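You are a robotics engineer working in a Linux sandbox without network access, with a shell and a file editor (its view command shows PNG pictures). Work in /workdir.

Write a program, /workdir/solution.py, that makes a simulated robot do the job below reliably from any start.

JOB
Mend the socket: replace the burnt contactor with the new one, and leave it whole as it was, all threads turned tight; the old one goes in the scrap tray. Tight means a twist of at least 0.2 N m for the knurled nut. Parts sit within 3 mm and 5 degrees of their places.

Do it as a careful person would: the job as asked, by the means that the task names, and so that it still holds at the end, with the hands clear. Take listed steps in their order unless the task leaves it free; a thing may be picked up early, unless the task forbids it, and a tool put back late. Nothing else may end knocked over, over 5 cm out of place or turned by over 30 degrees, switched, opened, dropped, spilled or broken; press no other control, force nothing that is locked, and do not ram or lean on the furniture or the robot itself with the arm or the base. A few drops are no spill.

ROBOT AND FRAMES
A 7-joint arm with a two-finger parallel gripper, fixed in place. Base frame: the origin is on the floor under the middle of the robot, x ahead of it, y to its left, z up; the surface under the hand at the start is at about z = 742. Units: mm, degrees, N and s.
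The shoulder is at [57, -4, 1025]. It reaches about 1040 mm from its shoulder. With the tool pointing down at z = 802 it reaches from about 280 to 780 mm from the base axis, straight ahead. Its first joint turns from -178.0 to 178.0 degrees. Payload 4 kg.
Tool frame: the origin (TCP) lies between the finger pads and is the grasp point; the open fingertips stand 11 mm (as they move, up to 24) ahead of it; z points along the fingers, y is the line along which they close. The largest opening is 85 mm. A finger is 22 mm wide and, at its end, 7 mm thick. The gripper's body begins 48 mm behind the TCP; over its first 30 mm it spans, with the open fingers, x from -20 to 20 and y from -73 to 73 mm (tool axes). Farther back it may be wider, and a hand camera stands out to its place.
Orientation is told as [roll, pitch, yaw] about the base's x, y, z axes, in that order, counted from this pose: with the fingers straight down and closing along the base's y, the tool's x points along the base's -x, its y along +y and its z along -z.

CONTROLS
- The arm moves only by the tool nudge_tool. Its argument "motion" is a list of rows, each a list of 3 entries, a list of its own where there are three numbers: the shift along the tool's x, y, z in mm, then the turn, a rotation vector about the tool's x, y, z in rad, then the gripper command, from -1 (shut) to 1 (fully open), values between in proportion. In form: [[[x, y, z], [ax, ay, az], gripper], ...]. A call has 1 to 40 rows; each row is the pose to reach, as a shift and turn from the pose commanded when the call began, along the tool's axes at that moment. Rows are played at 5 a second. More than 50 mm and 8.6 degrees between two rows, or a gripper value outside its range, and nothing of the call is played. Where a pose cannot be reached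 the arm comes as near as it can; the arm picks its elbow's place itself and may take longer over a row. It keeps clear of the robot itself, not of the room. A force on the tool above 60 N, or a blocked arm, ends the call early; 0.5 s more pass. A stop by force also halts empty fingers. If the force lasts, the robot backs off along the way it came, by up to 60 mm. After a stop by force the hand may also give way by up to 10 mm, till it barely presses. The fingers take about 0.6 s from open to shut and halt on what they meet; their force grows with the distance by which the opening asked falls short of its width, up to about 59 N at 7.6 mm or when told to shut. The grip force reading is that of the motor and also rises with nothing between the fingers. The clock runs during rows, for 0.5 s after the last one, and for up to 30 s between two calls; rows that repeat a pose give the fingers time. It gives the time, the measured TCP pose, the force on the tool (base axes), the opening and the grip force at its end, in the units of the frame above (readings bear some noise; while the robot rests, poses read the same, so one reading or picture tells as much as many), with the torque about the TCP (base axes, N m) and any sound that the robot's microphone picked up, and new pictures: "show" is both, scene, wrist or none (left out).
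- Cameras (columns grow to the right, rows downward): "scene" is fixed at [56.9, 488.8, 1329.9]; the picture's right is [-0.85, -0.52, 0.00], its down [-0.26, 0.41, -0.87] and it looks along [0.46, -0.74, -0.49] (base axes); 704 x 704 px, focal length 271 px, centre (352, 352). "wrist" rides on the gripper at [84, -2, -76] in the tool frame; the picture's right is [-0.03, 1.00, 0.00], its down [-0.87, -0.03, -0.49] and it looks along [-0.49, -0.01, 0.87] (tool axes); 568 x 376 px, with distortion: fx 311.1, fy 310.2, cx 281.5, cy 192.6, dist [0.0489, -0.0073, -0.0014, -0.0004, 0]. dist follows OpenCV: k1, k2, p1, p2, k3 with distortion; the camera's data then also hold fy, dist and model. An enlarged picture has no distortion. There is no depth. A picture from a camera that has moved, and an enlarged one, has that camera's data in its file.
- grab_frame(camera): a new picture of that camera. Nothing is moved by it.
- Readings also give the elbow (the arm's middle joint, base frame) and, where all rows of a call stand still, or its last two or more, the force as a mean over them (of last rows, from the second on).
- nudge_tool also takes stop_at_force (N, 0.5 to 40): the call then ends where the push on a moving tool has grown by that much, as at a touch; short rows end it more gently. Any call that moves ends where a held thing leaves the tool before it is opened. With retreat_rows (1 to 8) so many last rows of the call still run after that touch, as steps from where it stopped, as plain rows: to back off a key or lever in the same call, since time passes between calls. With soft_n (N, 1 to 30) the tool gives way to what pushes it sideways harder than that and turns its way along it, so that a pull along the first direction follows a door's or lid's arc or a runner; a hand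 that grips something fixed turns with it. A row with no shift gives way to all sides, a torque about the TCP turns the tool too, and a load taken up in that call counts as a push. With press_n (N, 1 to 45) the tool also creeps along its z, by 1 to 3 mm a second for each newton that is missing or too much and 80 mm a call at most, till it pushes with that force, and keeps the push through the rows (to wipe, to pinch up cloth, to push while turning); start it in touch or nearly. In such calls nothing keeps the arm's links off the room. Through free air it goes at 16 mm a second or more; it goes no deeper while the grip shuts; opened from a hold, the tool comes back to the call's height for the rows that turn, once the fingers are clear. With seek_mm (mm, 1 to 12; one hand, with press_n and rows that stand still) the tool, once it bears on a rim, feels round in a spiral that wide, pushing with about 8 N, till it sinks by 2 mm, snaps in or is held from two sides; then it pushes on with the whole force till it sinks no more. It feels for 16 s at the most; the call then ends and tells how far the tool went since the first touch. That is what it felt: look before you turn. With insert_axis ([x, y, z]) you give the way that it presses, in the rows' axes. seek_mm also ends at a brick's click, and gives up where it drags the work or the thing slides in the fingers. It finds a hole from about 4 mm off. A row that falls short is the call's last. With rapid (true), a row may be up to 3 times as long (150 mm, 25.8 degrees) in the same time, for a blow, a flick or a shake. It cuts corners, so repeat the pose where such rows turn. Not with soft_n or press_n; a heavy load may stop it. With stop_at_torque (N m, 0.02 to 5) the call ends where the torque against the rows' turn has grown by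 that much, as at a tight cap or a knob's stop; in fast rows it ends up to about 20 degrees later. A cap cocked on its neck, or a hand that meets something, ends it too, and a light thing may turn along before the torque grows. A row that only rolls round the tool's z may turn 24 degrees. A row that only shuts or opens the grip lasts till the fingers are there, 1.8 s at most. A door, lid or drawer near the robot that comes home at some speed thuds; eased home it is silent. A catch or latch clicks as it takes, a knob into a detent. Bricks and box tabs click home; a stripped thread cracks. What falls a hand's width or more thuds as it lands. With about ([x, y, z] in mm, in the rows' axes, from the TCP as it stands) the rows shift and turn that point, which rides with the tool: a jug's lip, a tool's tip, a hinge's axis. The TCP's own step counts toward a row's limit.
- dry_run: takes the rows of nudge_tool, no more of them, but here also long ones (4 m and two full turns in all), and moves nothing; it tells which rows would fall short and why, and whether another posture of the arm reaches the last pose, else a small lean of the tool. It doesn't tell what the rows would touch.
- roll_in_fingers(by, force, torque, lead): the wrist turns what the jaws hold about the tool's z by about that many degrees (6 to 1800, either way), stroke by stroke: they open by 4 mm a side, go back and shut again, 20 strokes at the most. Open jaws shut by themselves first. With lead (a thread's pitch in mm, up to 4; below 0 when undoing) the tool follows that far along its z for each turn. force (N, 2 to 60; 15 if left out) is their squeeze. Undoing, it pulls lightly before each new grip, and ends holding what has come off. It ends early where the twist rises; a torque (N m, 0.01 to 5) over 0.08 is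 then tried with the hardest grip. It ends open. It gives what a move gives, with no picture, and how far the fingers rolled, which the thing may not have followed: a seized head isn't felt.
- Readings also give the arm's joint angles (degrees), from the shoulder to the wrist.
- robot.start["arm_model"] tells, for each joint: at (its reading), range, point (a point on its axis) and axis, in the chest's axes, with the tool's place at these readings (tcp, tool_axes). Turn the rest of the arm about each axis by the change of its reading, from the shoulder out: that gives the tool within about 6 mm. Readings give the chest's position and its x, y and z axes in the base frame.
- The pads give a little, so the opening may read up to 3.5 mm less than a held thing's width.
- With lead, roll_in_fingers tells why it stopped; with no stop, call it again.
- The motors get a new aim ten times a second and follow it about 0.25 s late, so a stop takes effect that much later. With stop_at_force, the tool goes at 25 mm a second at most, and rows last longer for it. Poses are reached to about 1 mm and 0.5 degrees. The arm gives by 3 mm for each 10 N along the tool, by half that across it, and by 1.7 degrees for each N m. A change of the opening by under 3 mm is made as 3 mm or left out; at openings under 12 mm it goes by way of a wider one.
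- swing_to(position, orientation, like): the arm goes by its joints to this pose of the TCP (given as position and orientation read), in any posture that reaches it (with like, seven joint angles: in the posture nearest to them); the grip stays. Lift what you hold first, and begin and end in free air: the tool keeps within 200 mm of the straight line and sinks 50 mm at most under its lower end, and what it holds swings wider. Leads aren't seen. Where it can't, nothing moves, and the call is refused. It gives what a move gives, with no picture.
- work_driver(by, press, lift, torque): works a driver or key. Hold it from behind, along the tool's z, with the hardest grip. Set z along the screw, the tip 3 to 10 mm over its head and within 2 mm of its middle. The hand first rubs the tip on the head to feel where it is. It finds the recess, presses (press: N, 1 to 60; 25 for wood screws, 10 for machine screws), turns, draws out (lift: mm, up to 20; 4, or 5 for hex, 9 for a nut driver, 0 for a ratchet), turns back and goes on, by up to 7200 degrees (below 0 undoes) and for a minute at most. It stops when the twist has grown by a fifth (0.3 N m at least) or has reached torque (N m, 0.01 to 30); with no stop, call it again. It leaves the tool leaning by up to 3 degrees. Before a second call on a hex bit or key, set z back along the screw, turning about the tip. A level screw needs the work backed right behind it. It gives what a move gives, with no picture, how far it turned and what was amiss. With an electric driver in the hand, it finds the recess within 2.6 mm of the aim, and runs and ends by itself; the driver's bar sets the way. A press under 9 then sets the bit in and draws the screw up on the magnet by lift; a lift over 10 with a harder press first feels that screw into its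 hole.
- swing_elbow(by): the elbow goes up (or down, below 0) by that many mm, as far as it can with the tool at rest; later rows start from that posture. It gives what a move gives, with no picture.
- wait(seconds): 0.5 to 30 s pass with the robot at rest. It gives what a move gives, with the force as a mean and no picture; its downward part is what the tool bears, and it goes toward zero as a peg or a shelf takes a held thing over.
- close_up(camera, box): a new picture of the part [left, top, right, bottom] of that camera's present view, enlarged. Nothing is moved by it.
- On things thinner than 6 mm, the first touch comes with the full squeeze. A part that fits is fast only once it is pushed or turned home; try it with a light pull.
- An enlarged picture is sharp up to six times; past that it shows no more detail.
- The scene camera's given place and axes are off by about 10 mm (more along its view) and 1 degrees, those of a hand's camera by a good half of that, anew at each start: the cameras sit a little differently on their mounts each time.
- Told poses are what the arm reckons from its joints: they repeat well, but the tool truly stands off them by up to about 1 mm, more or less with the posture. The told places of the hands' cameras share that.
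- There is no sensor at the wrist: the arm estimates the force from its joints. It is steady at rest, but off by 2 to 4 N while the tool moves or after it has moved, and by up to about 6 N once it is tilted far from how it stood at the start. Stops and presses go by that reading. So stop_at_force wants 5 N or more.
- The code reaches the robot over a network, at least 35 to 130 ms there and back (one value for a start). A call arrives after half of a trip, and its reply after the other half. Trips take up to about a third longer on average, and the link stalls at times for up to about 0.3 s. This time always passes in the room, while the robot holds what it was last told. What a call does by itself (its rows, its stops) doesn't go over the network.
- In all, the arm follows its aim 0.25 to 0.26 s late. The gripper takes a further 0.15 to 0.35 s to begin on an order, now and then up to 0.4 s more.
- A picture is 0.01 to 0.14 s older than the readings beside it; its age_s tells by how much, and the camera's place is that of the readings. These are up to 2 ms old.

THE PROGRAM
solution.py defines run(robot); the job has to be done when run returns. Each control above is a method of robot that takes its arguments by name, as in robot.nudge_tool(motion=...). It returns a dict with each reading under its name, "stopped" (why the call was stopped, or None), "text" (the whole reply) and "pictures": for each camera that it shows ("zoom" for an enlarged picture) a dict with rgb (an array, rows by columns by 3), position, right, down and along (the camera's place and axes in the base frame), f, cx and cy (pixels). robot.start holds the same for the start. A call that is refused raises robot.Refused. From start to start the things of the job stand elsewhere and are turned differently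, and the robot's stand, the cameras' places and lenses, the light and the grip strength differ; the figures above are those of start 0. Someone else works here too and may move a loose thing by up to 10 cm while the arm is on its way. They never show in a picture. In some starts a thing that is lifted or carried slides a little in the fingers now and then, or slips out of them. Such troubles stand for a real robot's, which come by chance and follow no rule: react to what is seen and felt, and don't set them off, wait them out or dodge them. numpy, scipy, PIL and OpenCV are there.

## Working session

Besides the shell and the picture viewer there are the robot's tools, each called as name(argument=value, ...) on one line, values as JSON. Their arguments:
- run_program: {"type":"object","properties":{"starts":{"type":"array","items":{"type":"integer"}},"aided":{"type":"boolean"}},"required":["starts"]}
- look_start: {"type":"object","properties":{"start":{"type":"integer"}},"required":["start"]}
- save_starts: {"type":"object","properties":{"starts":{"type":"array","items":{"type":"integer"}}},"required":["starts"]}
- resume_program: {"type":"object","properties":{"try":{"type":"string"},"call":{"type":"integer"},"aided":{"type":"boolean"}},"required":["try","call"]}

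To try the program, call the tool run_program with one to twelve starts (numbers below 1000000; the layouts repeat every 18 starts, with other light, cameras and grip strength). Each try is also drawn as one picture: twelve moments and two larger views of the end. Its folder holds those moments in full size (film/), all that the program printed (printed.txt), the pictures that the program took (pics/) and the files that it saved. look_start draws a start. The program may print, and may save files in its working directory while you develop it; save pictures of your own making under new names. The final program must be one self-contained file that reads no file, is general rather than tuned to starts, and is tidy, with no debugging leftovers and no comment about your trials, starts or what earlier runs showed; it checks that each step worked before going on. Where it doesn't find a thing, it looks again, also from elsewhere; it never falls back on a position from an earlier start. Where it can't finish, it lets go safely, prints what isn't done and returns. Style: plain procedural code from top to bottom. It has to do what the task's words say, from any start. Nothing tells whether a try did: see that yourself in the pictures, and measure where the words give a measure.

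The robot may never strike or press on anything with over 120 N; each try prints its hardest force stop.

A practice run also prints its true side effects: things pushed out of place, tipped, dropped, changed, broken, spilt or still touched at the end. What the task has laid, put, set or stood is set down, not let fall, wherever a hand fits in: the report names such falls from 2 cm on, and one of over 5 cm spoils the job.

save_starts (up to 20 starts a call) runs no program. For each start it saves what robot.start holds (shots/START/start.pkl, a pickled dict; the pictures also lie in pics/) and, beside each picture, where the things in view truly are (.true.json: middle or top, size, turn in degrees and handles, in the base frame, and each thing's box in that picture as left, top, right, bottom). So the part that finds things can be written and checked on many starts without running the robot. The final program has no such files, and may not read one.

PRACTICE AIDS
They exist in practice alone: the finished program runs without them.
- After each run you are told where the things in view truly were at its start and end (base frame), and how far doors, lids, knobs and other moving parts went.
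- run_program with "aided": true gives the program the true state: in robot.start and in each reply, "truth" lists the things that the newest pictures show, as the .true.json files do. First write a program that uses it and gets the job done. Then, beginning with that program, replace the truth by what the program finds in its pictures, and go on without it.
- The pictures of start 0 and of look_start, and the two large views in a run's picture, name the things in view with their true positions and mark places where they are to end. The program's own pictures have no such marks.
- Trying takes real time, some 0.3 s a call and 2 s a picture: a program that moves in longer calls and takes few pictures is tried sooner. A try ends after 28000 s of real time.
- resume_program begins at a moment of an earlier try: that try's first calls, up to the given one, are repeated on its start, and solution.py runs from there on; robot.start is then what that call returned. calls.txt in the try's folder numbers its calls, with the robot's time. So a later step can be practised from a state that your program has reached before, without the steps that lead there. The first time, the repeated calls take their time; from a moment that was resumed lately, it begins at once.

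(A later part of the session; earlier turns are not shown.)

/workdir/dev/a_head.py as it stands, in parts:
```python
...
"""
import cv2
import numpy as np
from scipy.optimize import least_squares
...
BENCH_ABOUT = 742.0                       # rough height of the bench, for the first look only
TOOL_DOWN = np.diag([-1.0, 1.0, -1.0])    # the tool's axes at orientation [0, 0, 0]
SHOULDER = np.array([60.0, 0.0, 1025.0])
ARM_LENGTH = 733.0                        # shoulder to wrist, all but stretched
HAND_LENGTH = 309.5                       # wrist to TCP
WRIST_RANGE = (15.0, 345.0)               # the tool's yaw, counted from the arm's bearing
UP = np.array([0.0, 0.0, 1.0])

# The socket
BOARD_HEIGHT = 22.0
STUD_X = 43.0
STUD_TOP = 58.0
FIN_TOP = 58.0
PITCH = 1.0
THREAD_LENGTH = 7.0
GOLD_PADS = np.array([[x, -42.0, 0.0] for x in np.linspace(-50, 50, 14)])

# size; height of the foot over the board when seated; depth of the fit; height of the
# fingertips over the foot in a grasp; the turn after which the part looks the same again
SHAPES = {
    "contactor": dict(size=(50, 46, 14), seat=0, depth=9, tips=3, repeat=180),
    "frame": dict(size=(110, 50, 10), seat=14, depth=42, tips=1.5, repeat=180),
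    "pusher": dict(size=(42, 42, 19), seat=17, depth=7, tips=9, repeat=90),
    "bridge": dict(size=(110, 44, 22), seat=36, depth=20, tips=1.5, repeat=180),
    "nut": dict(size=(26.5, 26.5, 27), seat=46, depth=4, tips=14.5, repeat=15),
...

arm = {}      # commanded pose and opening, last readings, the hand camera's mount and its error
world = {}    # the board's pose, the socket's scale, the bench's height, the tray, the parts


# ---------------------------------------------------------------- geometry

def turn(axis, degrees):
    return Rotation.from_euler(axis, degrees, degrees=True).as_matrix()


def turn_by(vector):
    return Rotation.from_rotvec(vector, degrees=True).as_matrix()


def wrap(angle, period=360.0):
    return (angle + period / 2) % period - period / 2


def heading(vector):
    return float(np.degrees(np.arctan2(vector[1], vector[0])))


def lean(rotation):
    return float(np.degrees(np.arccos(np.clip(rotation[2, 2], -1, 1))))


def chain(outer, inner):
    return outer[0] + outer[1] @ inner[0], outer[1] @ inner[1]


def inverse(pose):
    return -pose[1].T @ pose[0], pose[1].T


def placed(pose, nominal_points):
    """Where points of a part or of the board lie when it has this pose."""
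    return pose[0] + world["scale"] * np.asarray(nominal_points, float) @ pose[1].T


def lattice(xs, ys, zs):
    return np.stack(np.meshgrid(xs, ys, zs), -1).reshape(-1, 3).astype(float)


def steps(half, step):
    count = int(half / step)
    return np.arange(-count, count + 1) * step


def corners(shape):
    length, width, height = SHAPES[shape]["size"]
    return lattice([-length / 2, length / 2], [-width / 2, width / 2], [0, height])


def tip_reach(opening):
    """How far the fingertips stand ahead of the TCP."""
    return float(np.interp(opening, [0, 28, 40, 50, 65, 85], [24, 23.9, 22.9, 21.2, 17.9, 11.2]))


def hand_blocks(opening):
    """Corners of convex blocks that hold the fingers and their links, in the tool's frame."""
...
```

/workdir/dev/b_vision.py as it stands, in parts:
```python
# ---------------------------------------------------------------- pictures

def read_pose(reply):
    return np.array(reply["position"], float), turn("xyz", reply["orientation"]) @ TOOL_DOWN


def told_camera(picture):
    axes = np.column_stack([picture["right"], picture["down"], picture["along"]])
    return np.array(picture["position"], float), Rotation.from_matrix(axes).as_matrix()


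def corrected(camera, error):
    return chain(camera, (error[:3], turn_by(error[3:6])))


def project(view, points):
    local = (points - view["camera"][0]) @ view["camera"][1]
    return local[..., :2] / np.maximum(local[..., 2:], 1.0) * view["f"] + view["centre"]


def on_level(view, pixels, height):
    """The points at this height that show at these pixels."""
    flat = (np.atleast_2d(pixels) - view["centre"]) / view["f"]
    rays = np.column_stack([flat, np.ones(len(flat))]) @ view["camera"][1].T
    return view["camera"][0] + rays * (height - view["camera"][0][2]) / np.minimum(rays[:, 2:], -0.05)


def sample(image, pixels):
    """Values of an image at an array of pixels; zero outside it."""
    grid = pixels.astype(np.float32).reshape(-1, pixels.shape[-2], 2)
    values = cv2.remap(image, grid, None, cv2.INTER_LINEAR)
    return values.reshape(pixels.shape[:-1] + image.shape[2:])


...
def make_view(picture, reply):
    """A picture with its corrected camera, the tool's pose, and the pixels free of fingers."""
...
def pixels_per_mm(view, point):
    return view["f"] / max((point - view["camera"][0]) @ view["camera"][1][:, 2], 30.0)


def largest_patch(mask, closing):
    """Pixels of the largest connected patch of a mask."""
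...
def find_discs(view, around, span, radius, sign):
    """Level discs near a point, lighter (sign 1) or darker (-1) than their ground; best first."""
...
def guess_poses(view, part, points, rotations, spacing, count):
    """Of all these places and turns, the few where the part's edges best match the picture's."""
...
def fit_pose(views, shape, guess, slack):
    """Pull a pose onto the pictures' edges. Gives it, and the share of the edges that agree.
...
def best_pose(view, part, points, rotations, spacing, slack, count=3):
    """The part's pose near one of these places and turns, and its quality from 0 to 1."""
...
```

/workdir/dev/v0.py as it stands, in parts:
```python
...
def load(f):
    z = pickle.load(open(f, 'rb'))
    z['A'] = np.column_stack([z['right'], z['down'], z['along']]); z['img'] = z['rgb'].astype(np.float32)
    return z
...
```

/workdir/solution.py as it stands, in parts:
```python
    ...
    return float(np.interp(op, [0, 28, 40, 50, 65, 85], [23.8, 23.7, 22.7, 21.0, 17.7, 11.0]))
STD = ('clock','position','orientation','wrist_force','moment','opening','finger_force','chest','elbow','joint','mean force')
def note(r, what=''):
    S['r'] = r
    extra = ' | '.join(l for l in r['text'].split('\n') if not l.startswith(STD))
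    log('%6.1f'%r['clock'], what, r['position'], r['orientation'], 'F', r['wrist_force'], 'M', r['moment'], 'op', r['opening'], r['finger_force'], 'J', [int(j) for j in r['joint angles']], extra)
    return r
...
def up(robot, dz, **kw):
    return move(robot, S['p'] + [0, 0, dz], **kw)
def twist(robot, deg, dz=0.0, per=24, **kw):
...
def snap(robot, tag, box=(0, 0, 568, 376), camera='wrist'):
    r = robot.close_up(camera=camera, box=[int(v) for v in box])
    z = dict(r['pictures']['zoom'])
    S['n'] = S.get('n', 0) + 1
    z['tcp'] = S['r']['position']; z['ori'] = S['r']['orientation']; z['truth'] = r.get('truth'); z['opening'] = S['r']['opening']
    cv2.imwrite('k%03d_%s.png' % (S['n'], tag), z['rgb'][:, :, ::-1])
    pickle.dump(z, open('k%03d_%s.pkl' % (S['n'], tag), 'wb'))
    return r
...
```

```bash
cd /workdir && grep -h "stopped" runs/007*/log.txt | head -1 | sed 's/.*stopped/stopped/'
cat > dev/t5.py <<'EOF'
import pickle, glob, time, itertools, re
exec(open('a_head.py').read() + open('b_vision.py').read())
np.set_printoptions(suppress=True, linewidth=200, precision=2)
NUT_TOP = 73.0
def V(f):
    z = pickle.load(open(f, 'rb')); v = make_view(z, dict(position=z['tcp'], orientation=z['ori'], opening=z['opening'])); v['truth'] = z['truth']; return v
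def socket_marks(fit):
    nut_tops = [[-STUD_X, 0, NUT_TOP + fit[11]], [STUD_X, 0, NUT_TOP + fit[12]]]
    return fit[6:9] + fit[10] * np.vstack([nut_tops, GOLD_PADS * [1 + fit[13] / 50, 1, 1] + [0, fit[14], fit[15]]]) @ turn("z", fit[9]).T
def fit_socket(views, fit, fin_top):
    first = fit.copy()
    def misses(fit):
        marks = socket_marks(fit)
        rows = [(project(dict(view, camera=corrected(view["told"], fit)), marks[which]) - pixels).ravel() / 0.3
                for view, which, pixels in sightings]
        return np.concatenate(rows + [(fit - first) / ([6, 6, 8, 0.7, 0.7, 0.7, 20, 20, 20, 5, 0.1, 3, 3] + [FREE] * 3), [(fit[8] + FIN_TOP * fit[10] - fin_top) / 0.1]])
    for span, count in ((22, 2), (5, 2), (2.5, None), (1.5, None)):
        sightings = []
        for view in views:
            view["camera"] = corrected(view["told"], fit)
            found = {i: find_discs(view, mark, span, (3.0 if i < 2 else 1.1) * fit[10], -1 if i < 2 else 1) for i, mark in enumerate(socket_marks(fit)[:count])}
            which = [i for i in found if found[i]]
            if which: sightings.append((view, which, project(view, np.array([found[i][0] for i in which]))))
        fit = least_squares(misses, fit, loss="soft_l1", f_scale=2, x_scale='jac').x
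    m = misses(fit)[:-17] * 0.3
    return fit, np.median(np.abs(m)), np.abs(m).max(), [len(s[1]) for s in sightings]
for FREE in (0.001, 1):
  for d in sorted(glob.glob('../runs/008_start*')):
    arm['camera error'] = np.zeros(6); world['scale'] = 1
    views = [V(f) for f in sorted(glob.glob(d + '/*cal.pkl'))]
    b = [t for t in views[0]['truth'] if t['name'] == 'finned bridge'][0]
    touch = pickle.load(open(d + '/k010_touch.pkl', 'rb'))['tcp'][2] - 24
    t0 = time.time()
    fit = np.r_[np.zeros(6), b['centre'][0] + 5, b['centre'][1] - 5, 764, b['yaw'] + 1, 1, 0, 0, 0, 0, 0]
    fit, med, mx, n = fit_socket(views, fit, touch)
    print(d[17:], fit[:6], fit[6:8] - b['centre'][:2], '%.1f' % wrap(fit[9] - b['yaw']), '%.3f %.3f' % (fit[10], b['size'][0] / 110), fit[11:], '%.2f %.1f' % (med, mx), sum(n), '%.1f' % (touch - b['foot_top_z'][1]))
EOF
cd dev && python3 t5.py
```

```text
stopped in row 9: the force on the tool changed by as much as was asked; the commanded pose now lies on the row's line, as far along as the tool got
0 [ 0.79  4.96 -0.68  0.    0.12 -0.4 ] [0.45 0.03] 0.1 1.067 1.064 [-0.    1.38  0.    0.   -0.  ] 0.09 0.7 63 0.1
1 [1.1  5.52 4.97 0.25 0.07 0.22] [-0.32 -0.54] -0.2 0.992 0.991 [-0.08  1.4  -0.   -0.   -0.  ] 0.14 0.8 83 -0.1
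11 [-1.89 -7.76  9.95  0.1   0.   -0.2 ] [ 0.12 -0.28] 0.5 1.036 1.036 [ 1.39 -0.16  0.    0.   -0.  ] 0.09 0.7 75 0.1
13 [  7.02   1.93 -11.26   0.28   0.03   0.39] [-0.28  0.06] 0.5 1.078 1.082 [ 0.32  1.46  0.   -0.   -0.  ] 0.10 0.7 81 -0.2
14 [  0.05   1.49 -10.03   0.09   0.     0.02] [-0.48 -0.08] 0.2 1.065 1.064 [-0.13 -0.05 -0.   -0.    0.  ] 0.10 0.8 73 0.0
16 [ 2.98 -7.51 -2.21 -0.16  0.02  0.5 ] [-1.49  0.5 ] -0.1 0.979 0.973 [ 0.3   0.38 -0.   -0.   -0.  ] 0.16 0.8 76 -0.1
17 [-1.62  4.64 -8.57  0.49  0.46  0.02] [ 1.06 -0.3 ] -0.1 0.945 0.945 [-0.14  0.93  0.    0.    0.  ] 0.16 0.6 90 0.1
3 [  4.12  -0.06 -11.46   0.35   0.21   0.78] [ 0.02 -0.44] -0.1 0.961 0.964 [ 1.14 -0.13  0.    0.   -0.  ] 0.09 0.4 79 0.9
4 [-0.95 -0.97 -4.26 -0.98 -0.49 -0.36] [1.39 0.33] -0.2 0.970 0.973 [ 1.01  1.78 -0.   -0.    0.  ] 0.11 0.7 78 0.5
7 [-1.95 -0.52  9.42  0.45  0.06 -0.23] [ 1.08 -0.58] 0.3 1.053 1.055 [ 0.93 -0.06  0.    0.    0.  ] 0.09 0.4 74 -0.4
8 [ 0.12 -0.24 -1.4   0.88  0.57 -0.35] [ 0.13 -0.64] -0.6 0.928 0.936 [ 0.22  0.15  0.   -0.    0.  ] 0.11 0.9 82 0.3
9 [ 3.5  -5.72 -2.14 -0.18  0.6  -0.27] [-0.92 -0.03] 0.3 1.001 1.000 [ 1.26  1.77  0.   -0.   -0.  ] 0.14 0.8 81 -0.9
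0 [ 0.84  5.08 -0.57  0.04  0.11 -0.36] [0.43 0.03] 0.0 1.065 1.064 [ 0.08  1.48  0.12 -0.05 -0.16] 0.09 0.6 63 0.1
1 [1.18 5.55 4.93 0.26 0.05 0.22] [-0.21 -0.56] -0.2 0.991 0.991 [ 0.01  1.44  0.07 -0.21 -0.12] 0.11 0.6 83 -0.1
11 [-1.93 -7.82  9.98  0.09  0.01 -0.2 ] [ 0.12 -0.24] 0.5 1.036 1.036 [ 1.34 -0.2   0.01  0.05 -0.01] 0.09 0.7 75 0.1
13 [  7.18   2.53 -10.77   0.43  -0.02   0.52] [-0.29 -0.01] 0.3 1.071 1.082 [ 0.6   1.81  0.27 -0.32 -0.56] 0.10 0.9 81 -0.2
14 [  0.16   2.01 -10.08   0.19  -0.03   0.08] [-0.41 -0.1 ] 0.1 1.062 1.064 [ 0.39  0.43  0.1  -0.21  0.02] 0.09 0.6 74 0.0
16 [ 3.24 -7.14 -1.99 -0.06 -0.05  0.55] [-1.28  0.46] -0.2 0.976 0.973 [ 0.48  0.57  0.07 -0.39 -0.28] 0.14 0.6 76 -0.1
17 [-1.62  4.97 -8.76  0.54  0.45  0.05] [ 1.03 -0.32] -0.1 0.943 0.945 [ 0.37  1.44  0.1  -0.03  0.24] 0.15 0.6 90 0.1
3 [  4.13   0.04 -11.24   0.38   0.2    0.8 ] [ 0.01 -0.44] -0.1 0.959 0.964 [ 1.09 -0.17  0.1  -0.04 -0.26] 0.09 0.4 79 0.9
4 [-0.89 -0.87 -4.27 -0.96 -0.51 -0.34] [1.38 0.3 ] -0.2 0.969 0.973 [ 1.11  1.9   0.04 -0.07 -0.03] 0.12 0.6 78 0.5
7 [-1.95 -0.39  9.29  0.46  0.05 -0.22] [ 1.07 -0.58] 0.3 1.052 1.055 [ 1.15  0.16  0.04 -0.    0.14] 0.10 0.4 74 -0.4
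8 [ 0.24  0.28 -1.37  0.99  0.54 -0.27] [ 0.15 -0.65] -0.6 0.923 0.936 [ 0.73  0.73  0.25 -0.22 -0.1 ] 0.10 0.7 82 0.3
9 [ 3.63 -5.66 -1.79 -0.14  0.56 -0.23] [-0.88 -0.03] 0.2 0.999 1.000 [ 1.03  1.58  0.1  -0.14 -0.49] 0.13 0.7 81 -0.9
```

```bash
cd /workdir && python3 - <<'EOF'
import re
s = open('dev/a_head.py').read()
s = s.replace('''import cv2
''', '''from itertools import combinations

import cv2
''')
s = s.replace('''STUD_TOP = 58.0
FIN_TOP = 58.0
''', '''FIN_TOP = 58.0
NUT_TOP = 73.0
''')
s = s.replace('''
# size; height''', '''BOARD_BOXES = [[(-101, -73, -22), (101, 73, 0)],      # the board,
               [(-92, -62, 0), (92, 70, 13)],         # what is soldered on it,
               [(-120, -60, -22), (120, 60, -8)],     # its brackets,
               [(-47, -4, 0), (47, 4, 58)]]           # the studs
TRAY_HEIGHT = 29.0
TRAY_FLOOR = 4.0

# size; height''')
s = s.replace('''
arm = {} ''', '''
# How far a fit may move a part: three shifts and three turns, about the part's own axes
FREE = [5, 5, 5, 5, 5, 5]
RESTING = [5, 5, 0.05, 0.03, 0.03, 5]

arm = {} ''')
s = s.replace('''

# ---------------------------------------------------------------- geometry
''', '''

class GiveUp(Exception):
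    """The job cannot go on; the message tells what was seen."""


# ---------------------------------------------------------------- geometry
''')
s = s.replace('''def placed(pose''', '''def raised(pose, by):
    return pose[0] + by * UP, pose[1]


def at_height(point, height):
    return np.array([point[0], point[1], height])


def flat_distance(first, second):
    return np.linalg.norm((first - second)[..., :2], axis=-1)


def placed(pose''')
open('dev/a_head.py', 'w').write(s.rstrip() + '\n')
EOF
cat > dev/c_motion.py <<'EOF'
# ---------------------------------------------------------------- moving the hand

def upright(yaw):
    return turn("z", yaw) @ TOOL_DOWN


def bearing(point):
    return heading(point - SHOULDER)


def polar(way, radius, height):
    return at_height(SHOULDER + turn("z", way) @ [radius, 0, 0], height)


def wrist_angle(pose):
    return (heading(pose[1][:, 1]) - 90 - bearing(pose[0])) % 360


def headroom(pose):
    """How far the hand can rise from a pose before the arm is stretched."""
    wrist = pose[0] - HAND_LENGTH * pose[1][:, 2] - SHOULDER
    spare = ARM_LENGTH ** 2 - wrist[0] ** 2 - wrist[1] ** 2
    return np.sign(spare) * np.sqrt(abs(spare)) - wrist[2]


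def over(pose, by):
    return raised(pose, max(0.0, min(by, headroom(pose))))


def hand_pose():
    return read_pose(arm["reply"])


def holding():
    return arm["reply"]["opening"] > arm["opening"] + 2.5


def play(robot, poses, **options):
    """Send the tool through these poses. False if it was stopped on the way."""
    start, rows, last = arm["aim"], [], np.zeros(3)
    for pose in poses:
        shift, rotation = chain(inverse(start), pose)
        vector = Rotation.from_matrix(rotation).as_rotvec()
        if vector @ last < -1:
            vector *= 1 - 2 * np.pi / np.linalg.norm(vector)
        rows.append([shift.tolist(), vector.tolist(), arm["opening"] / 42.5 - 1])
        last = vector
    arm["reply"] = robot.nudge_tool(motion=rows, **options)
    arm["aim"] = poses[-1]
    if not arm["reply"]["stopped"]:
        return True
    arm["aim"], arm["aim exact"] = hand_pose(), False
    if "row's line" in arm["reply"]["text"]:
        way = poses[-1][0] - start[0]
        arm["aim"] = start[0] + way * ((hand_pose()[0] - start[0]) @ way) / (way @ way + 1e-9), start[1]
    return False


def move(robot, goal, step=30.0, swivel=8.0, **options):
    """Go straight to a pose, turning the way round that the wrist allows. False if stopped."""
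    start = arm["aim"]
    way = goal[0] - start[0]
    yaw = wrist_angle(goal) - wrist_angle(start) + wrap(bearing(goal[0]) - bearing(start[0]))
    tilt = Rotation.from_matrix((turn("z", yaw) @ start[1]).T @ goal[1]).as_rotvec(degrees=True)
    if np.linalg.norm(tilt) + np.linalg.norm(way[:2]) + np.linalg.norm(start[1][:2, 2]) > 1e-4:
        swivel = min(swivel, 8.0)
    turning = np.ceil((abs(yaw) + np.linalg.norm(tilt)) / swivel)
    count = int(max(1, turning, np.ceil(np.linalg.norm(way) / step)))
    poses = [(start[0] + share * way, turn("z", share * yaw) @ start[1] @ turn_by(share * tilt))
             for share in np.arange(1, count + 1) / count]
    return all(play(robot, poses[first:first + 40], **options) for first in range(0, count, 40))


def grip(robot, opening):
    opening = float(np.clip(opening, 0, 85))
    if abs(opening - arm["opening"]) > 0.5:
        arm["opening"] = opening
        play(robot, [arm["aim"]])


def swing(robot, pose):
    """Go to a pose by the joints, into the posture with the elbow up."""
    orientation = Rotation.from_matrix(pose[1] @ TOOL_DOWN).as_euler("xyz", degrees=True)
    like = [bearing(pose[0]), 45, 0, 75, 0, 60, wrist_angle(pose) - 180]
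    arm["reply"] = robot.swing_to(position=pose[0].tolist(), orientation=orientation.tolist(), like=like)
    arm["aim exact"] = not arm["reply"]["stopped"]
    arm["aim"] = pose if arm["aim exact"] else hand_pose()


def obstacles(apart_from=None):
    """Pose and nominal corners of a box round each thing that is known to stand on the bench."""
    boxes = [(world["board"], lattice(*np.transpose(box))) for box in BOARD_BOXES]
    boxes += [(part["pose"], corners(part["shape"])) for part in world["parts"]
              if part["pose"] and not part["hold"] and part is not apart_from]
    return boxes + ([world["tray"]] if "tray" in world else [])


def distance_to(obstacle, points):
    """How far points lie outside an obstacle; below zero inside it."""
    (origin, rotation), box = obstacle
    local = (points - origin) @ rotation
    beyond = np.maximum(world["scale"] * box.min(0) - local, local - world["scale"] * box.max(0))
    return np.linalg.norm(np.maximum(beyond, 0), axis=-1) + np.minimum(beyond.max(-1), 0)


def crossing_height(start, end):
    """The least height of the TCP at which the hand and its load clear everything on a way."""
    if "board" not in world:
        return BENCH_ABOUT + 200
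    height = world["bench"] + TRAY_HEIGHT
    for obstacle in obstacles():
        top = placed(*obstacle)[:, 2].max()
        nearest = distance_to(obstacle, np.linspace(at_height(start, top), at_height(end, top), 40)).min()
        height = max(height, top - 1.5 * max(0, nearest - 75))
    hang = [chain(part["hold"], (spot, np.eye(3)))[0][2] for part in world["parts"] if part["hold"]
            for spot in world["scale"] * corners(part["shape"])]
    return height + 12 + max(hang + [tip_reach(arm["opening"])])


def travel(robot, goal):
    """Rise, cross over whatever is in the way, and come down on a pose in free air."""
    start, loaded = arm["aim"], holding()
    route = [goal]
    if flat_distance(start[0], goal[0]) > 12 or abs(wrist_angle(goal) - wrist_angle(start)) > 12:
        height = crossing_height(start[0], goal[0])
        route = [over(start, height - start[0][2]), over(goal, height - goal[0][2]), goal]
    for index, pose in enumerate(route):
        if np.linalg.norm(pose[0] - arm["aim"][0]) + 100 * np.abs(pose[1] - arm["aim"][1]).max() > 0.1:
            if not move(robot, pose):
                if loaded and not holding():
                    return
                raise GiveUp("the arm was stopped on its way: " + str(arm["reply"]["stopped"]))
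        if index == 1 and not arm["aim exact"]:
            swing(robot, pose)


def shoot(robot, points, margin):
    """A picture from the hand's camera, enlarged to these points and a margin round them."""
    lens = dict(arm["lens"], camera=corrected(chain(hand_pose(), arm["mount"]), arm["camera error"]))
    pixels, size = project(lens, points), lens["size"]
    pad = margin * pixels_per_mm(lens, points.mean(0))
    low, high = np.clip(pixels.min(0) - pad, 0, size), np.clip(pixels.max(0) + pad, 0, size)
    half = size / 2 * np.clip(((high - low) / size).max(), 0.2, 1)
    middle = np.clip((low + high) / 2, half, size - half)
    box = np.concatenate([middle - half, middle + half]).round().astype(int).tolist()
    return make_view(robot.close_up(camera="wrist", box=box)["pictures"]["zoom"], arm["reply"])


def survey(robot, point, span):
    """A picture of the bench round a point, taken from straight above."""
    way, radius = bearing(point), np.clip(flat_distance(point, SHOULDER) - 70, 400, 680)
    pose = polar(way, radius, BENCH_ABOUT + 350), turn("xyz", [0, 30, way + 180]) @ TOOL_DOWN
    if "board" in world:
        travel(robot, pose)
    else:
        swing(robot, pose)
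    grip(robot, 85)
    return shoot(robot, point[None], span)


def wake(robot):
    """Take over the state of the arm and of its camera."""
    picture, tool = robot.start["pictures"]["wrist"], read_pose(robot.start)
    arm.update({"reply": robot.start, "aim": tool, "aim exact": False, "opening": 85.0,
                "camera error": np.zeros(6), "mount": chain(inverse(tool), told_camera(picture)),
                "lens": dict(f=picture["f"], centre=np.array([picture["cx"], picture["cy"]]),
                             size=np.array(picture["rgb"].shape[1::-1], float))})
    world.clear()
    world.update(scale=1.0, parts=[])
EOF
cat > dev/d_find.py <<'EOF'
# ---------------------------------------------------------------- finding the socket

def nut_pair(view):
    """The tops of two bright discs with the blue bridge between them and green board beside."""
    for left, right in combinations(find_discs(view, at_height(view["camera"][0], BENCH_ABOUT + 95), 400, 12.5, 1), 2):
        if not 70 < np.linalg.norm(right - left) < 104:
            continue
        if wrap(bearing(left) - bearing(right)) < 0:
            left, right = right, left
        pose = (left + right) / 2 - NUT_TOP * UP, turn("z", heading(right - left))
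        bridge, board = (np.median(sample(view["image"], project(view, placed(pose, spots))), axis=0) for spots in
                         (lattice(steps(12, 2), [0], [FIN_TOP]), lattice(steps(70, 14), [-45, 45], [0])))
        if bridge[2] > 1.3 * bridge[0] and board.argmax() == 1:
            return left, right
    return None


def socket_marks(fit):
    """The holes in the nuts' tops, then the gold pads.

    fit holds the camera's error (6), the board's place (3) and yaw, the scale, and how far each
    nut stands over its seat.
    """
    nut_tops = [[-STUD_X, 0, NUT_TOP + fit[11]], [STUD_X, 0, NUT_TOP + fit[12]]]
    return fit[6:9] + fit[10] * np.vstack([nut_tops, GOLD_PADS]) @ turn("z", fit[9]).T


def fit_socket(views, guess, fin_top=None):
    """Fit the socket and the camera's error to several views, and to the felt top of the fins."""
    def misses(fit):
        marks = socket_marks(fit)
        seen = [(project(dict(view, camera=corrected(view["told"], fit)), marks[which]) - pixels).ravel() / 0.3
                for view, which, pixels in sightings]
        felt = 0 if fin_top is None else (fit[8] + FIN_TOP * fit[10] - fin_top) / 0.1
        return np.concatenate(seen + [fit[:6] / [6, 6, 8, 0.7, 0.7, 0.7],
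                                      (fit - guess)[6:] / [20, 20, 20, 5, 0.1, 3, 3], [felt]])

    fit = guess
    for span, count in ((22, 2), (5, 2), (2.5, None), (1.5, None)):
        sightings = []
        for view in views:
            view["camera"] = corrected(view["told"], fit)
            found = [find_discs(view, mark, span, *((3.0 * fit[10], -1) if index < 2 else (1.1 * fit[10], 1)))
                     for index, mark in enumerate(socket_marks(fit)[:count])]
            which = [index for index, discs in enumerate(found) if discs]
            if which:
                sightings.append((view, which, project(view, np.array([found[index][0] for index in which]))))
        fit = least_squares(misses, fit, loss="soft_l1", f_scale=2, x_scale="jac").x
    return fit, int((np.abs(misses(fit)[:-14]).reshape(-1, 2).max(1) < 3).sum())


def adopt(fit):
    arm["camera error"] = fit[:6]
    world.update(board=(fit[6:9], turn("z", fit[9])), scale=fit[10], bench=fit[8] - BOARD_HEIGHT * fit[10])


def find_socket(robot):
    """Find the socket, measure it and the camera from all round, and feel its height."""
    ahead = bearing(hand_pose()[0])
    for radius, side in [(radius, side) for radius in (620, 480) for side in (0, 40, -40, 80, -80, 110, -110)]:
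        tops = nut_pair(survey(robot, polar(np.clip(ahead + side, -160, 160), radius, BENCH_ABOUT), 600))
        if tops:
            break
    else:
        raise GiveUp("the socket is nowhere in sight")
    middle, across = np.mean(tops, axis=0), tops[1] - tops[0]
    fit = np.concatenate([np.zeros(6), middle - NUT_TOP * UP, [heading(across), np.linalg.norm(across) / 86, 0, 0]])
    way, radius = bearing(middle), min(flat_distance(middle, SHOULDER), 660)
    views = []
    for angles in ((150, 60, 330, 240), (195, 105, 285)):
        for nearer, height, angle in [(70, 265, angles[0])] + [(0, 200, angle) for angle in angles]:
            swing(robot, (polar(way, radius - nearer, BENCH_ABOUT + height), upright(way + angle)))
            views.append(shoot(robot, socket_marks(fit), 22))
        fit, agreeing = fit_socket(views, fit)
        if agreeing >= 40:
            break
    else:
        raise GiveUp("the views of the socket do not agree")
    adopt(fit)

    on_fins = placed(world["board"], [0, 0, FIN_TOP]) + tip_reach(0) * UP, upright(fit[9])
    move(robot, over(on_fins, 40))
    views.append(shoot(robot, socket_marks(fit), 12))
    grip(robot, 0)
    move(robot, raised(on_fins, 7))
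    if move(robot, raised(on_fins, -8), step=1, stop_at_force=6):
        raise GiveUp("the fingers did not meet the bridge")
    fit, _ = fit_socket(views, fit, hand_pose()[0][2] - tip_reach(0))
    adopt(fit)
    move(robot, over(on_fins, 40))
    for part in world["parts"]:
        if part["fitted"]:
            part["pose"] = home(part)


def home(part):
    """A part's pose in the socket."""
    return placed(world["board"], [part["x"], 0, SHAPES[part["shape"]]["seat"]]), world["board"][1]


# ---------------------------------------------------------------- finding the tray and free room

def bench_places(first):
    """Places from which to look over the whole bench, the nearest to a point first."""
    places = placed(world["board"], lattice([-400, -200, 0, 200, 400], [-300, -130, 40], [-BOARD_HEIGHT]))
    return [at_height(first, world["bench"])] + sorted(places, key=lambda place: flat_distance(place, first))


def see_tray(view, around):
    """Note the red tray's place if its whole outline shows near a point."""
    red, green, blue = np.moveaxis(view["image"], 2, 0)
    mask = ((red > 2.2 * green) & (red > 1.8 * blue) & (red > 25)) * view["clear"]
    offsets = steps(240, 1)
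    foot = at_height(around, world["bench"]) + lattice(offsets, offsets, [0]).reshape(len(offsets), -1, 3)
    cells = largest_patch(sample(mask, project(view, foot)) * sample(mask, project(view, foot + TRAY_HEIGHT * UP)) > 0.5, 7)
    if len(cells) < 4000:
        return False
    middle, (length, width), yaw = cv2.minAreaRect(cells.astype(np.float32))
    if length < width:
        length, width, yaw = width, length, yaw + 90
    if not (100 < length < 150 and 1.15 < length / width < 1.5):
        return False
    box = lattice([-length / 2, length / 2], [-width / 2, width / 2], [0, TRAY_HEIGHT]) / world["scale"]
    world["tray"] = (foot[0, 0] + [*middle, 0], turn("z", yaw)), box
    return True


def find_tray(robot):
    first = world["tray"][0][0] if "tray" in world else placed(world["board"], [200, 0, 0])
    for place in bench_places(first):
        if see_tray(survey(robot, place, 200), place):
            return
    raise GiveUp("the scrap tray is nowhere in sight")


def free_spots(robot, part):
    """A few poses on the bare mat before the board, near the socket and with room all round."""
    view = survey(robot, placed(world["board"], [0, -190, -BOARD_HEIGHT]), 600)
    xs, ys = steps(360, 3), np.arange(-420, -50, 3)
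    points = placed(world["board"], lattice(xs, ys, [-BOARD_HEIGHT])).reshape(len(ys), len(xs), 3)
    pixels = project(view, points)
    colour, bare = np.log(sample(view["image"], pixels) + 20), sample(view["clear"], pixels) > 0.5
    tint = colour - colour.mean(2, keepdims=True)
    bare &= np.linalg.norm(tint - np.median(tint[bare], axis=0), axis=2) < 0.17
    bare &= cv2.morphologyEx(colour.mean(2), cv2.MORPH_GRADIENT, np.ones((3, 3), np.uint8)) < 0.2
    for obstacle in obstacles(part):
        bare &= distance_to(obstacle, points) > 3
    room = cv2.distanceTransform(np.pad(bare, 1).astype(np.uint8), cv2.DIST_L2, 5)[1:-1, 1:-1] * 3
    merit = np.minimum(room, 90) - 0.1 * flat_distance(points, home(part)[0])
    usable = (room > max(SHAPES[part["shape"]]["size"][0] / 2 + 12, 45)) & (flat_distance(points, SHOULDER) > 340)
    usable &= flat_distance(points, SHOULDER) < 660
    spots = []
    while usable.any() and len(spots) < 3:
        point = points[usable][merit[usable].argmax()]
        spots.append((point, world["board"][1]))
        usable &= flat_distance(points, point) > 90
    if not spots:
        raise GiveUp("there is no free room on the mat for the " + part["name"])
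    return spots


# ---------------------------------------------------------------- finding a part

def plan_grasp(part):
    """The hand's pose for taking a part from above, and the width that it will hold."""
    shape, best = SHAPES[part["shape"]], None
    length, width, _ = shape["size"]
    for angle in range(0, 360, 180 if length > 70 else min(90, shape["repeat"])):
        crosswise = angle % shape["repeat"] != 0
        span = world["scale"] * (length if crosswise else width)
        grasp = chain(part["pose"], ((shape["tips"] * world["scale"] + tip_reach(span)) * UP, upright(angle)))
        hand = grasp[0] + np.vstack(hand_blocks(span + 12) + [CAMERA_BLOCK]) @ grasp[1].T
        room = min(distance_to(obstacle, hand).min() for obstacle in obstacles(part))
        cost = 300 * crosswise + 60 * max(0, 6 - room) * (not part["fitted"])
        cost += abs(wrap(heading(grasp[1][:, 1]) - heading(world["board"][1][:, 1]))) / 2
        cost += 100 * (angle != 0 and part["shape"] not in ("contactor", "nut"))
        if WRIST_RANGE[0] < wrist_angle(grasp) < WRIST_RANGE[1] and (best is None or cost < best[0]):
            best = cost, grasp, span
    return best[1:]


def settle(view, part, pose):
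    """Where a part lies flat on the bench or in its seat, its pose fitted to just that height."""
    near_home = flat_distance(pose[0], home(part)[0]) < 6
    level = home(part)[0][2] if near_home else world["bench"]
    if lean(pose[1]) > 4 or abs(pose[0][2] - level) > 3:
        return pose
    flat = on_level(view, project(view, pose[0]), level)[0], turn("z", heading(pose[1][:, 0]))
    flat, quality = fit_pose([view], part["shape"], flat, RESTING)
    return flat if quality > fit_pose([view], part["shape"], pose, FREE)[1] - 0.1 else pose


def see_part(robot, part, guess):
    """Look for a part about a pose, from where the hand is. Notes its pose if it is there."""
    view = shoot(robot, placed(guess, corners(part["shape"])), 22)
    for reach, spacing, turning in ((5, 1, 4), (24, 2, 40)):
        points = guess[0] + lattice(steps(reach, spacing), steps(reach, spacing), [0])
        angles = [0] if part["shape"] == "nut" else steps(turning, 2 * spacing)
        pose, quality = best_pose(view, part, points, [turn("z", angle) @ guess[1] for angle in angles], spacing, FREE)
        if quality > 0.6:
            part["pose"] = settle(view, part, pose)
            return True
    return False


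def look_at(robot, part, guess):
    """Bring the open hand over a pose and look for the part there."""
    grasp, _ = plan_grasp(dict(part, pose=guess))
    if headroom(grasp) < 15:
        return False
    travel(robot, over(grasp, 55))
    grip(robot, 85)
    return see_part(robot, part, guess)


def locate(robot, part):
    """Find a part: where it was last seen, or else anywhere on the bench."""
    last, shape = part["pose"], part["shape"]
    part["pose"] = None
    if last and look_at(robot, part, last):
        return
    part["fitted"] = False
    point, rotation = last or (placed(world["board"], [130, -140, 0]), world["board"][1])
    angles = [0] if shape == "nut" else steps(SHAPES[shape]["repeat"] / 2, 400 / SHAPES[shape]["size"][0])
    rotations = [turn("z", heading(rotation[:, 0]) + angle) for angle in angles]
    for place in bench_places(point):
        view = survey(robot, place, 150)
        points = place + lattice(steps(180, 3), steps(180, 3), [0])
        on_board = distance_to(obstacles()[0], points) < 1
        points[on_board, 2] = world["board"][0][2]
        fits = [fit_pose([view], shape, guess, [5, 5, 3, 2, 2, 5]) for guess in guess_poses(view, part, points, rotations, 3, 5)]
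        for pose, quality in sorted(fits, key=lambda fit: -fit[1])[:2]:
            if quality > 0.5 and look_at(robot, part, (pose[0], turn("z", heading(pose[1][:, 0])))):
                return
    raise GiveUp("the %s is nowhere in sight" % part["name"])
EOF
cat > dev/e_job.py <<'EOF'
# ---------------------------------------------------------------- handling a part

def hand_for(part, pose):
    """The hand's pose that gives the held part this pose."""
    return chain(pose, inverse(part["hold"]))


def height_over(part, pose):
    return chain(hand_pose(), part["hold"])[0][2] - pose[0][2]


def take_hold(part):
    """Note how a part sits in the fingers, counting its turn as near to theirs as its shape allows."""
    point, rotation = chain(inverse(hand_pose()), part["pose"])
    angle = heading((TOOL_DOWN @ rotation)[:, 0])
    spare = angle if part["shape"] == "nut" else angle - wrap(angle, SHAPES[part["shape"]]["repeat"])
    part.update(hold=(point, rotation @ turn("z", -spare)), fitted=False)


def still_held(part):
    """If the part has left the fingers, note it as lying somewhere under them."""
    if part["hold"] and not holding():
        point, rotation = chain(hand_pose(), part["hold"])
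        part.update(hold=None, pose=(at_height(point, world["bench"]), turn("z", heading(rotation[:, 0]))))
    return part["hold"] is not None


def check_hold(robot, part):
    """See how the part sits in the fingers now. False if it is gone."""
    if not still_held(part):
        return False
    guess = chain(hand_pose(), part["hold"])
    view = shoot(robot, placed(guess, corners(part["shape"])), 12)
    pose, quality = fit_pose([view], part["shape"], guess, RESTING)
    if quality < 0.6 or np.linalg.norm(pose[0] - guess[0]) > 0.5:
        points = guess[0] + lattice(steps(12, 1), [0], np.arange(-4, 12.1, 2)) @ view["tool"][1].T
        rotations = [turn_by(angle * view["tool"][1][:, 1]) @ guess[1] for angle in steps(20, 4)]
        pose, quality = best_pose(view, part, points, rotations, 1, FREE)
    if quality > 0.5:
        part["hold"] = chain(inverse(view["tool"]), pose)
    return True


def let_go(robot, part):
    """Open the fingers a little and rise clear of the part."""
    part.update(pose=chain(hand_pose(), part["hold"]), hold=None)
    grip(robot, arm["reply"]["opening"] + 10)
    move(robot, over(arm["aim"], 55), step=15)


def pick(robot, part):
    """Find a part, take it, and lift it clear of where it lay."""
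    for _ in range(6):
        locate(robot, part)
        grasp, width = plan_grasp(part)
        rise = 10 + world["scale"] * SHAPES[part["shape"]]["depth"] * part["fitted"]
        grip(robot, width + 12)
        travel(robot, over(grasp, 22))
        if not move(robot, grasp, step=4, stop_at_force=8):
            move(robot, raised(arm["aim"], 2))
        if hand_pose()[0][2] - grasp[0][2] < 7:
            grip(robot, width - 10)
            if abs(arm["reply"]["opening"] - width) < 4:
                view = shoot(robot, placed(part["pose"], corners(part["shape"])), 12)
                points = part["pose"][0] + lattice(steps(4, 1), steps(3, 1), [0]) @ grasp[1].T
                pose, quality = best_pose(view, part, points, [part["pose"][1]], 1, RESTING)
                if quality > 0.55:
                    part["pose"] = pose
                    take_hold(part)
                    if move(robot, over(arm["aim"], rise), step=4) and holding():
                        return
                    part["hold"] = None
            grip(robot, width + 12)
        move(robot, over(grasp, 55), step=15)
    raise GiveUp("the %s could not be taken" % part["name"])


def carry(robot, part, pose):
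    """Bring the held part to a pose in free air. False if it was lost on the way."""
    if still_held(part):
        travel(robot, hand_for(part, raised(pose, 6)))
    if check_hold(robot, part):
        move(robot, hand_for(part, pose))
    return still_held(part)


def set_down(robot, part, pose):
    """Lower the held part till it touches, and let go if that is at the expected height."""
    if move(robot, hand_for(part, raised(pose, 4)), step=5, stop_at_force=8):
        move(robot, hand_for(part, raised(pose, -5)), step=1.5, stop_at_force=6)
    if not still_held(part) or height_over(part, pose) > 4.5:
        return False
    let_go(robot, part)
    return True


def put_aside(robot, part, spots):
    """Set the held part down on the first of these spots that proves free."""
    for spot in spots:
        wrist = wrist_angle(hand_for(part, spot))
        spot = spot[0], turn("z", np.clip(wrist, WRIST_RANGE[0] + 15, WRIST_RANGE[1] - 15) - wrist) @ spot[1]
        if carry(robot, part, raised(spot, 25)) and set_down(robot, part, spot):
            return True
        if not still_held(part):
            return False
    raise GiveUp("every spot tried for the %s was taken" % part["name"])


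def take_off(robot, part):
    """Take a part and lay it on the mat."""
    for _ in range(5):
        spots = free_spots(robot, part)
        pick(robot, part)
        if put_aside(robot, part, spots):
            return
    raise GiveUp("the %s kept slipping from the fingers" % part["name"])


def tray_pose(part):
    """The held part's pose on the tray's floor, with the fingers opening along the tray."""
    (middle, rotation), _ = world["tray"]
    along = rotation @ TOOL_DOWN @ part["hold"][1]
    poses = [(middle + TRAY_FLOOR * UP, turn("z", heading(along[:, 0]) + angle)) for angle in (0, 180)]
    pose = max(poses, key=lambda pose: abs(wrist_angle(hand_for(part, pose)) - 180))
    wrist = wrist_angle(hand_for(part, pose))
    pose = pose[0], turn("z", np.clip(wrist, *WRIST_RANGE) - wrist) @ pose[1]
    while headroom(hand_for(part, pose)) < 70 and lean(pose[1]) < 25:
        pose = pose[0], turn_by(turn("z", bearing(middle)) @ [0, -2, 0]) @ pose[1]
    return pose


def in_tray(part):
    return part["pose"] is not None and distance_to(world["tray"], part["pose"][0] + 8 * UP) < -5


def scrap(robot, part):
    """Take a part and set it down in the scrap tray."""
    for _ in range(5):
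        find_tray(robot)
        spots = free_spots(robot, part)
        pick(robot, part)
        for _ in range(4):
            pose = tray_pose(part)
            travel(robot, over(hand_for(part, pose), 125))
            if not still_held(part) or not see_tray(shoot(robot, pose[0][None], 600), pose[0]):
                break
            if flat_distance(pose[0], world["tray"][0][0]) < 10:
                pose = tray_pose(part)
                if carry(robot, part, raised(pose, 35)) and set_down(robot, part, pose):
                    grip(robot, 85)
                    if see_part(robot, part, part["pose"]) and in_tray(part):
                        return
                if not still_held(part):
                    break
        if still_held(part):
            put_aside(robot, part, spots)
    raise GiveUp("the %s could not be set into the tray" % part["name"])


def insert(robot, part, seat):
    """Feel the held part into its seat and push it home. The fingers stay shut."""
    depth = SHAPES[part["shape"]]["depth"] * world["scale"]
    for offset in FEELING:
        pose = chain(seat, (np.array([*offset, 0.0]), np.eye(3)))
        if not carry(robot, part, raised(pose, depth + 4)):
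            return False
        move(robot, hand_for(part, raised(pose, depth - 6)), step=1, stop_at_force=6)
        if still_held(part) and height_over(part, pose) < depth - min(3.5, depth / 2):
            for force in (7, 20, 40):
                move(robot, hand_for(part, raised(pose, -2 - 0.35 * force)), step=2.5, stop_at_force=force)
                if not still_held(part) or height_over(part, pose) < 2:
                    return still_held(part)
        if not still_held(part):
            return False
        move(robot, hand_for(part, raised(pose, depth + 10)), step=4)
    return False


def sits_home(part):
    point, rotation = chain(inverse(home(part)), part["pose"])
    skew = wrap(heading(rotation[:, 0]), SHAPES[part["shape"]]["repeat"])
    return np.linalg.norm(point) < 2.8 and lean(rotation) < 3 and abs(skew) < 4


def refit(robot, part, guide=None):
    """Put a part into the socket and see that it sits there. It follows the part that guides it."""
    for _ in range(6):
        pick(robot, part)
        if abs(part["hold"][1][1, 1]) < 0.7:
            put_aside(robot, part, free_spots(robot, part))
            continue
        seat = home(part)
        if guide:
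            seat = at_height(guide["pose"][0], seat[0][2]), seat[1]
        if insert(robot, part, seat):
            let_go(robot, part)
            grip(robot, 85)
            part["fitted"] = True
            if see_part(robot, part, seat) and sits_home(part):
                return
        elif still_held(part):
            put_aside(robot, part, free_spots(robot, part))
    raise GiveUp("the %s would not go into its seat" % part["name"])


# ---------------------------------------------------------------- the nuts

def nut_width():
    return SHAPES["nut"]["size"][1] * world["scale"]


def on_stud(nut, height):
    """Note that a nut is on its stud, this far over its seat."""
    nut.update(height=height, pose=raised(home(nut), height * world["scale"]), hold=None, fitted=True)


def round_nut(nut, wrist):
    """The hand's pose on the head of a nut that is on its stud."""
    point = nut["pose"][0] + (SHAPES["nut"]["tips"] * world["scale"] + tip_reach(nut_width())) * UP
    return point, upright(bearing(point) + wrist)


def leave_nut(robot):
    grip(robot, nut_width() + 9)
    move(robot, over((arm["aim"][0], upright(bearing(arm["aim"][0]) + wrist_angle(arm["aim"]))), 25))


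def gauge_nut(robot, nut):
    """See how high a nut stands on its stud, from the line of sight to the hole in its top."""
    for wrist in (250, 160, 70):
        travel(robot, over(round_nut(nut, wrist), 30))
        grip(robot, 60)
        top = placed(nut["pose"], [0, 0, SHAPES["nut"]["size"][2]])
        view = shoot(robot, top[None], 25)
        for hole in find_discs(view, top, 8, 3 * world["scale"], -1):
            sight = hole - view["camera"][0]
            nearest = hole + sight * ((top - hole)[:2] @ sight[:2]) / (sight[:2] @ sight[:2])
            if flat_distance(nearest, top) < 1.5:
                on_stud(nut, nut["height"] + (nearest[2] - top[2]) / world["scale"])
                return
    raise GiveUp("the %s does not show upright on its stud" % nut["name"])


def turn_nut(robot, nut, first, last, squeeze, pull=0.0, swivel=24.0, **options):
    """Grip a nut at one wrist angle and turn it to another. False if the twist stopped it."""
    grip(robot, nut_width() + 9)
    if np.linalg.norm(arm["aim"][0] - round_nut(nut, first)[0]) > 8:
        travel(robot, over(round_nut(nut, np.clip(wrist_angle(arm["aim"]), *STROKE)), 22))
        if not move(robot, round_nut(nut, wrist_angle(arm["aim"])), step=5, stop_at_force=10):
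            raise GiveUp("the fingers met something beside the " + nut["name"])
    move(robot, round_nut(nut, first), swivel=24)
    grip(robot, nut_width() - squeeze)
    if not holding():
        raise GiveUp("the fingers did not meet the " + nut["name"])
    before = nut["height"]
    on_stud(nut, min(before + PITCH * (last - first) / 360, THREAD_LENGTH))
    if move(robot, raised(round_nut(nut, last), pull), swivel=swivel, **options):
        return True
    on_stud(nut, min(before + PITCH * (wrist_angle(hand_pose()) - first) / 360, THREAD_LENGTH))
    return False


def comes_off(robot, nut):
    """Pull lightly on the gripped nut: does the hand follow?"""
    start = arm["aim"]
    move(robot, raised(start, 3.5), step=2)
    if hand_pose()[0][2] > start[0][2] + 1.8:
        return True
    move(robot, start)
    return False


def undo_nut(robot, nut):
    """Screw a nut off its stud and stand it on the mat."""
    spots = free_spots(robot, nut)
    for squeeze in (6, 10, 10):
        gauge_nut(robot, nut)
        for stroke in range(int((THREAD_LENGTH - nut["height"]) / PITCH * 360 / np.ptp(STROKE)) + 4):
            near_end = nut["height"] > THREAD_LENGTH - 2.2 * PITCH
            turn_nut(robot, nut, *STROKE, squeeze if stroke else 10, pull=2.0 * near_end)
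            if near_end and hand_pose()[0][2] > arm["aim"][0][2] - 1.4 and comes_off(robot, nut):
                nut["pose"] = raised(nut["pose"], hand_pose()[0][2] - round_nut(nut, 0)[0][2])
                take_hold(nut)
                grip(robot, nut_width() - 10)
                move(robot, over(arm["aim"], 10), step=3)
                if not put_aside(robot, nut, spots):
                    take_off(robot, nut)
                return
        leave_nut(robot)
    raise GiveUp("the %s would not come off" % nut["name"])


def start_nut(robot, nut):
    """Set a nut on its stud and turn it till the thread holds it."""
    for _ in range(6):
        pick(robot, nut)
        if insert(robot, nut, raised(home(nut), THREAD_LENGTH * world["scale"])):
            axis, start = home(nut)[0], arm["aim"]
            angles = np.arange(8, wrist_angle(start) - STROKE[0], 8)
            play(robot, [(axis + turn("z", -angle) @ (start[0] - axis) - (1 + PITCH * angle / 360) * UP,
                          turn("z", -angle) @ start[1]) for angle in angles])
            move(robot, raised(arm["aim"], 1))
            if still_held(nut) and not comes_off(robot, nut):
                on_stud(nut, THREAD_LENGTH - PITCH * angles[-1] / 360)
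                leave_nut(robot)
                gauge_nut(robot, nut)
                return
        if still_held(nut):
            move(robot, over(arm["aim"], 12), step=3)
            put_aside(robot, nut, free_spots(robot, nut))
    raise GiveUp("the %s would not take the thread" % nut["name"])


def run_down(robot, nut):
    """Screw a nut down to just short of its seat, so that it cannot tip the bridge."""
    for squeeze in (5, 6, 8, 10):
        while nut["height"] > 1.0:
            degrees = min(np.ptp(STROKE), (nut["height"] - 0.7) / PITCH * 360)
            if not turn_nut(robot, nut, STROKE[1], STROKE[1] - degrees, squeeze, stop_at_torque=TIGHT):
                break
        leave_nut(robot)
        gauge_nut(robot, nut)
        if nut["height"] < 1.3:
            return
    raise GiveUp("the %s sticks %.1f mm over its seat" % (nut["name"], nut["height"]))


def tighten(robot, nuts):
    """Turn the higher nut a little at a time, till each in turn bears the full twist."""
    firm = []
    for _ in range(24):
        nut = max((nut for nut in nuts if nut["name"] not in firm), key=lambda nut: nut["height"])
        turned = turn_nut(robot, nut, 300, 180, 6 if nut["height"] > -1 else 10, swivel=6, stop_at_torque=TIGHT)
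        firm = [] if turned else [nut["name"]] + firm * (wrist_angle(hand_pose()) > 275)
        leave_nut(robot)
        if len(firm) == len(nuts):
            break
    else:
        raise GiveUp("the nuts did not come up tight")
    for nut in nuts:
        gauge_nut(robot, nut)
        if abs(nut["height"]) > 2:
            raise GiveUp("the %s is tight %.1f mm off its seat" % (nut["name"], nut["height"]))


# ---------------------------------------------------------------- the job

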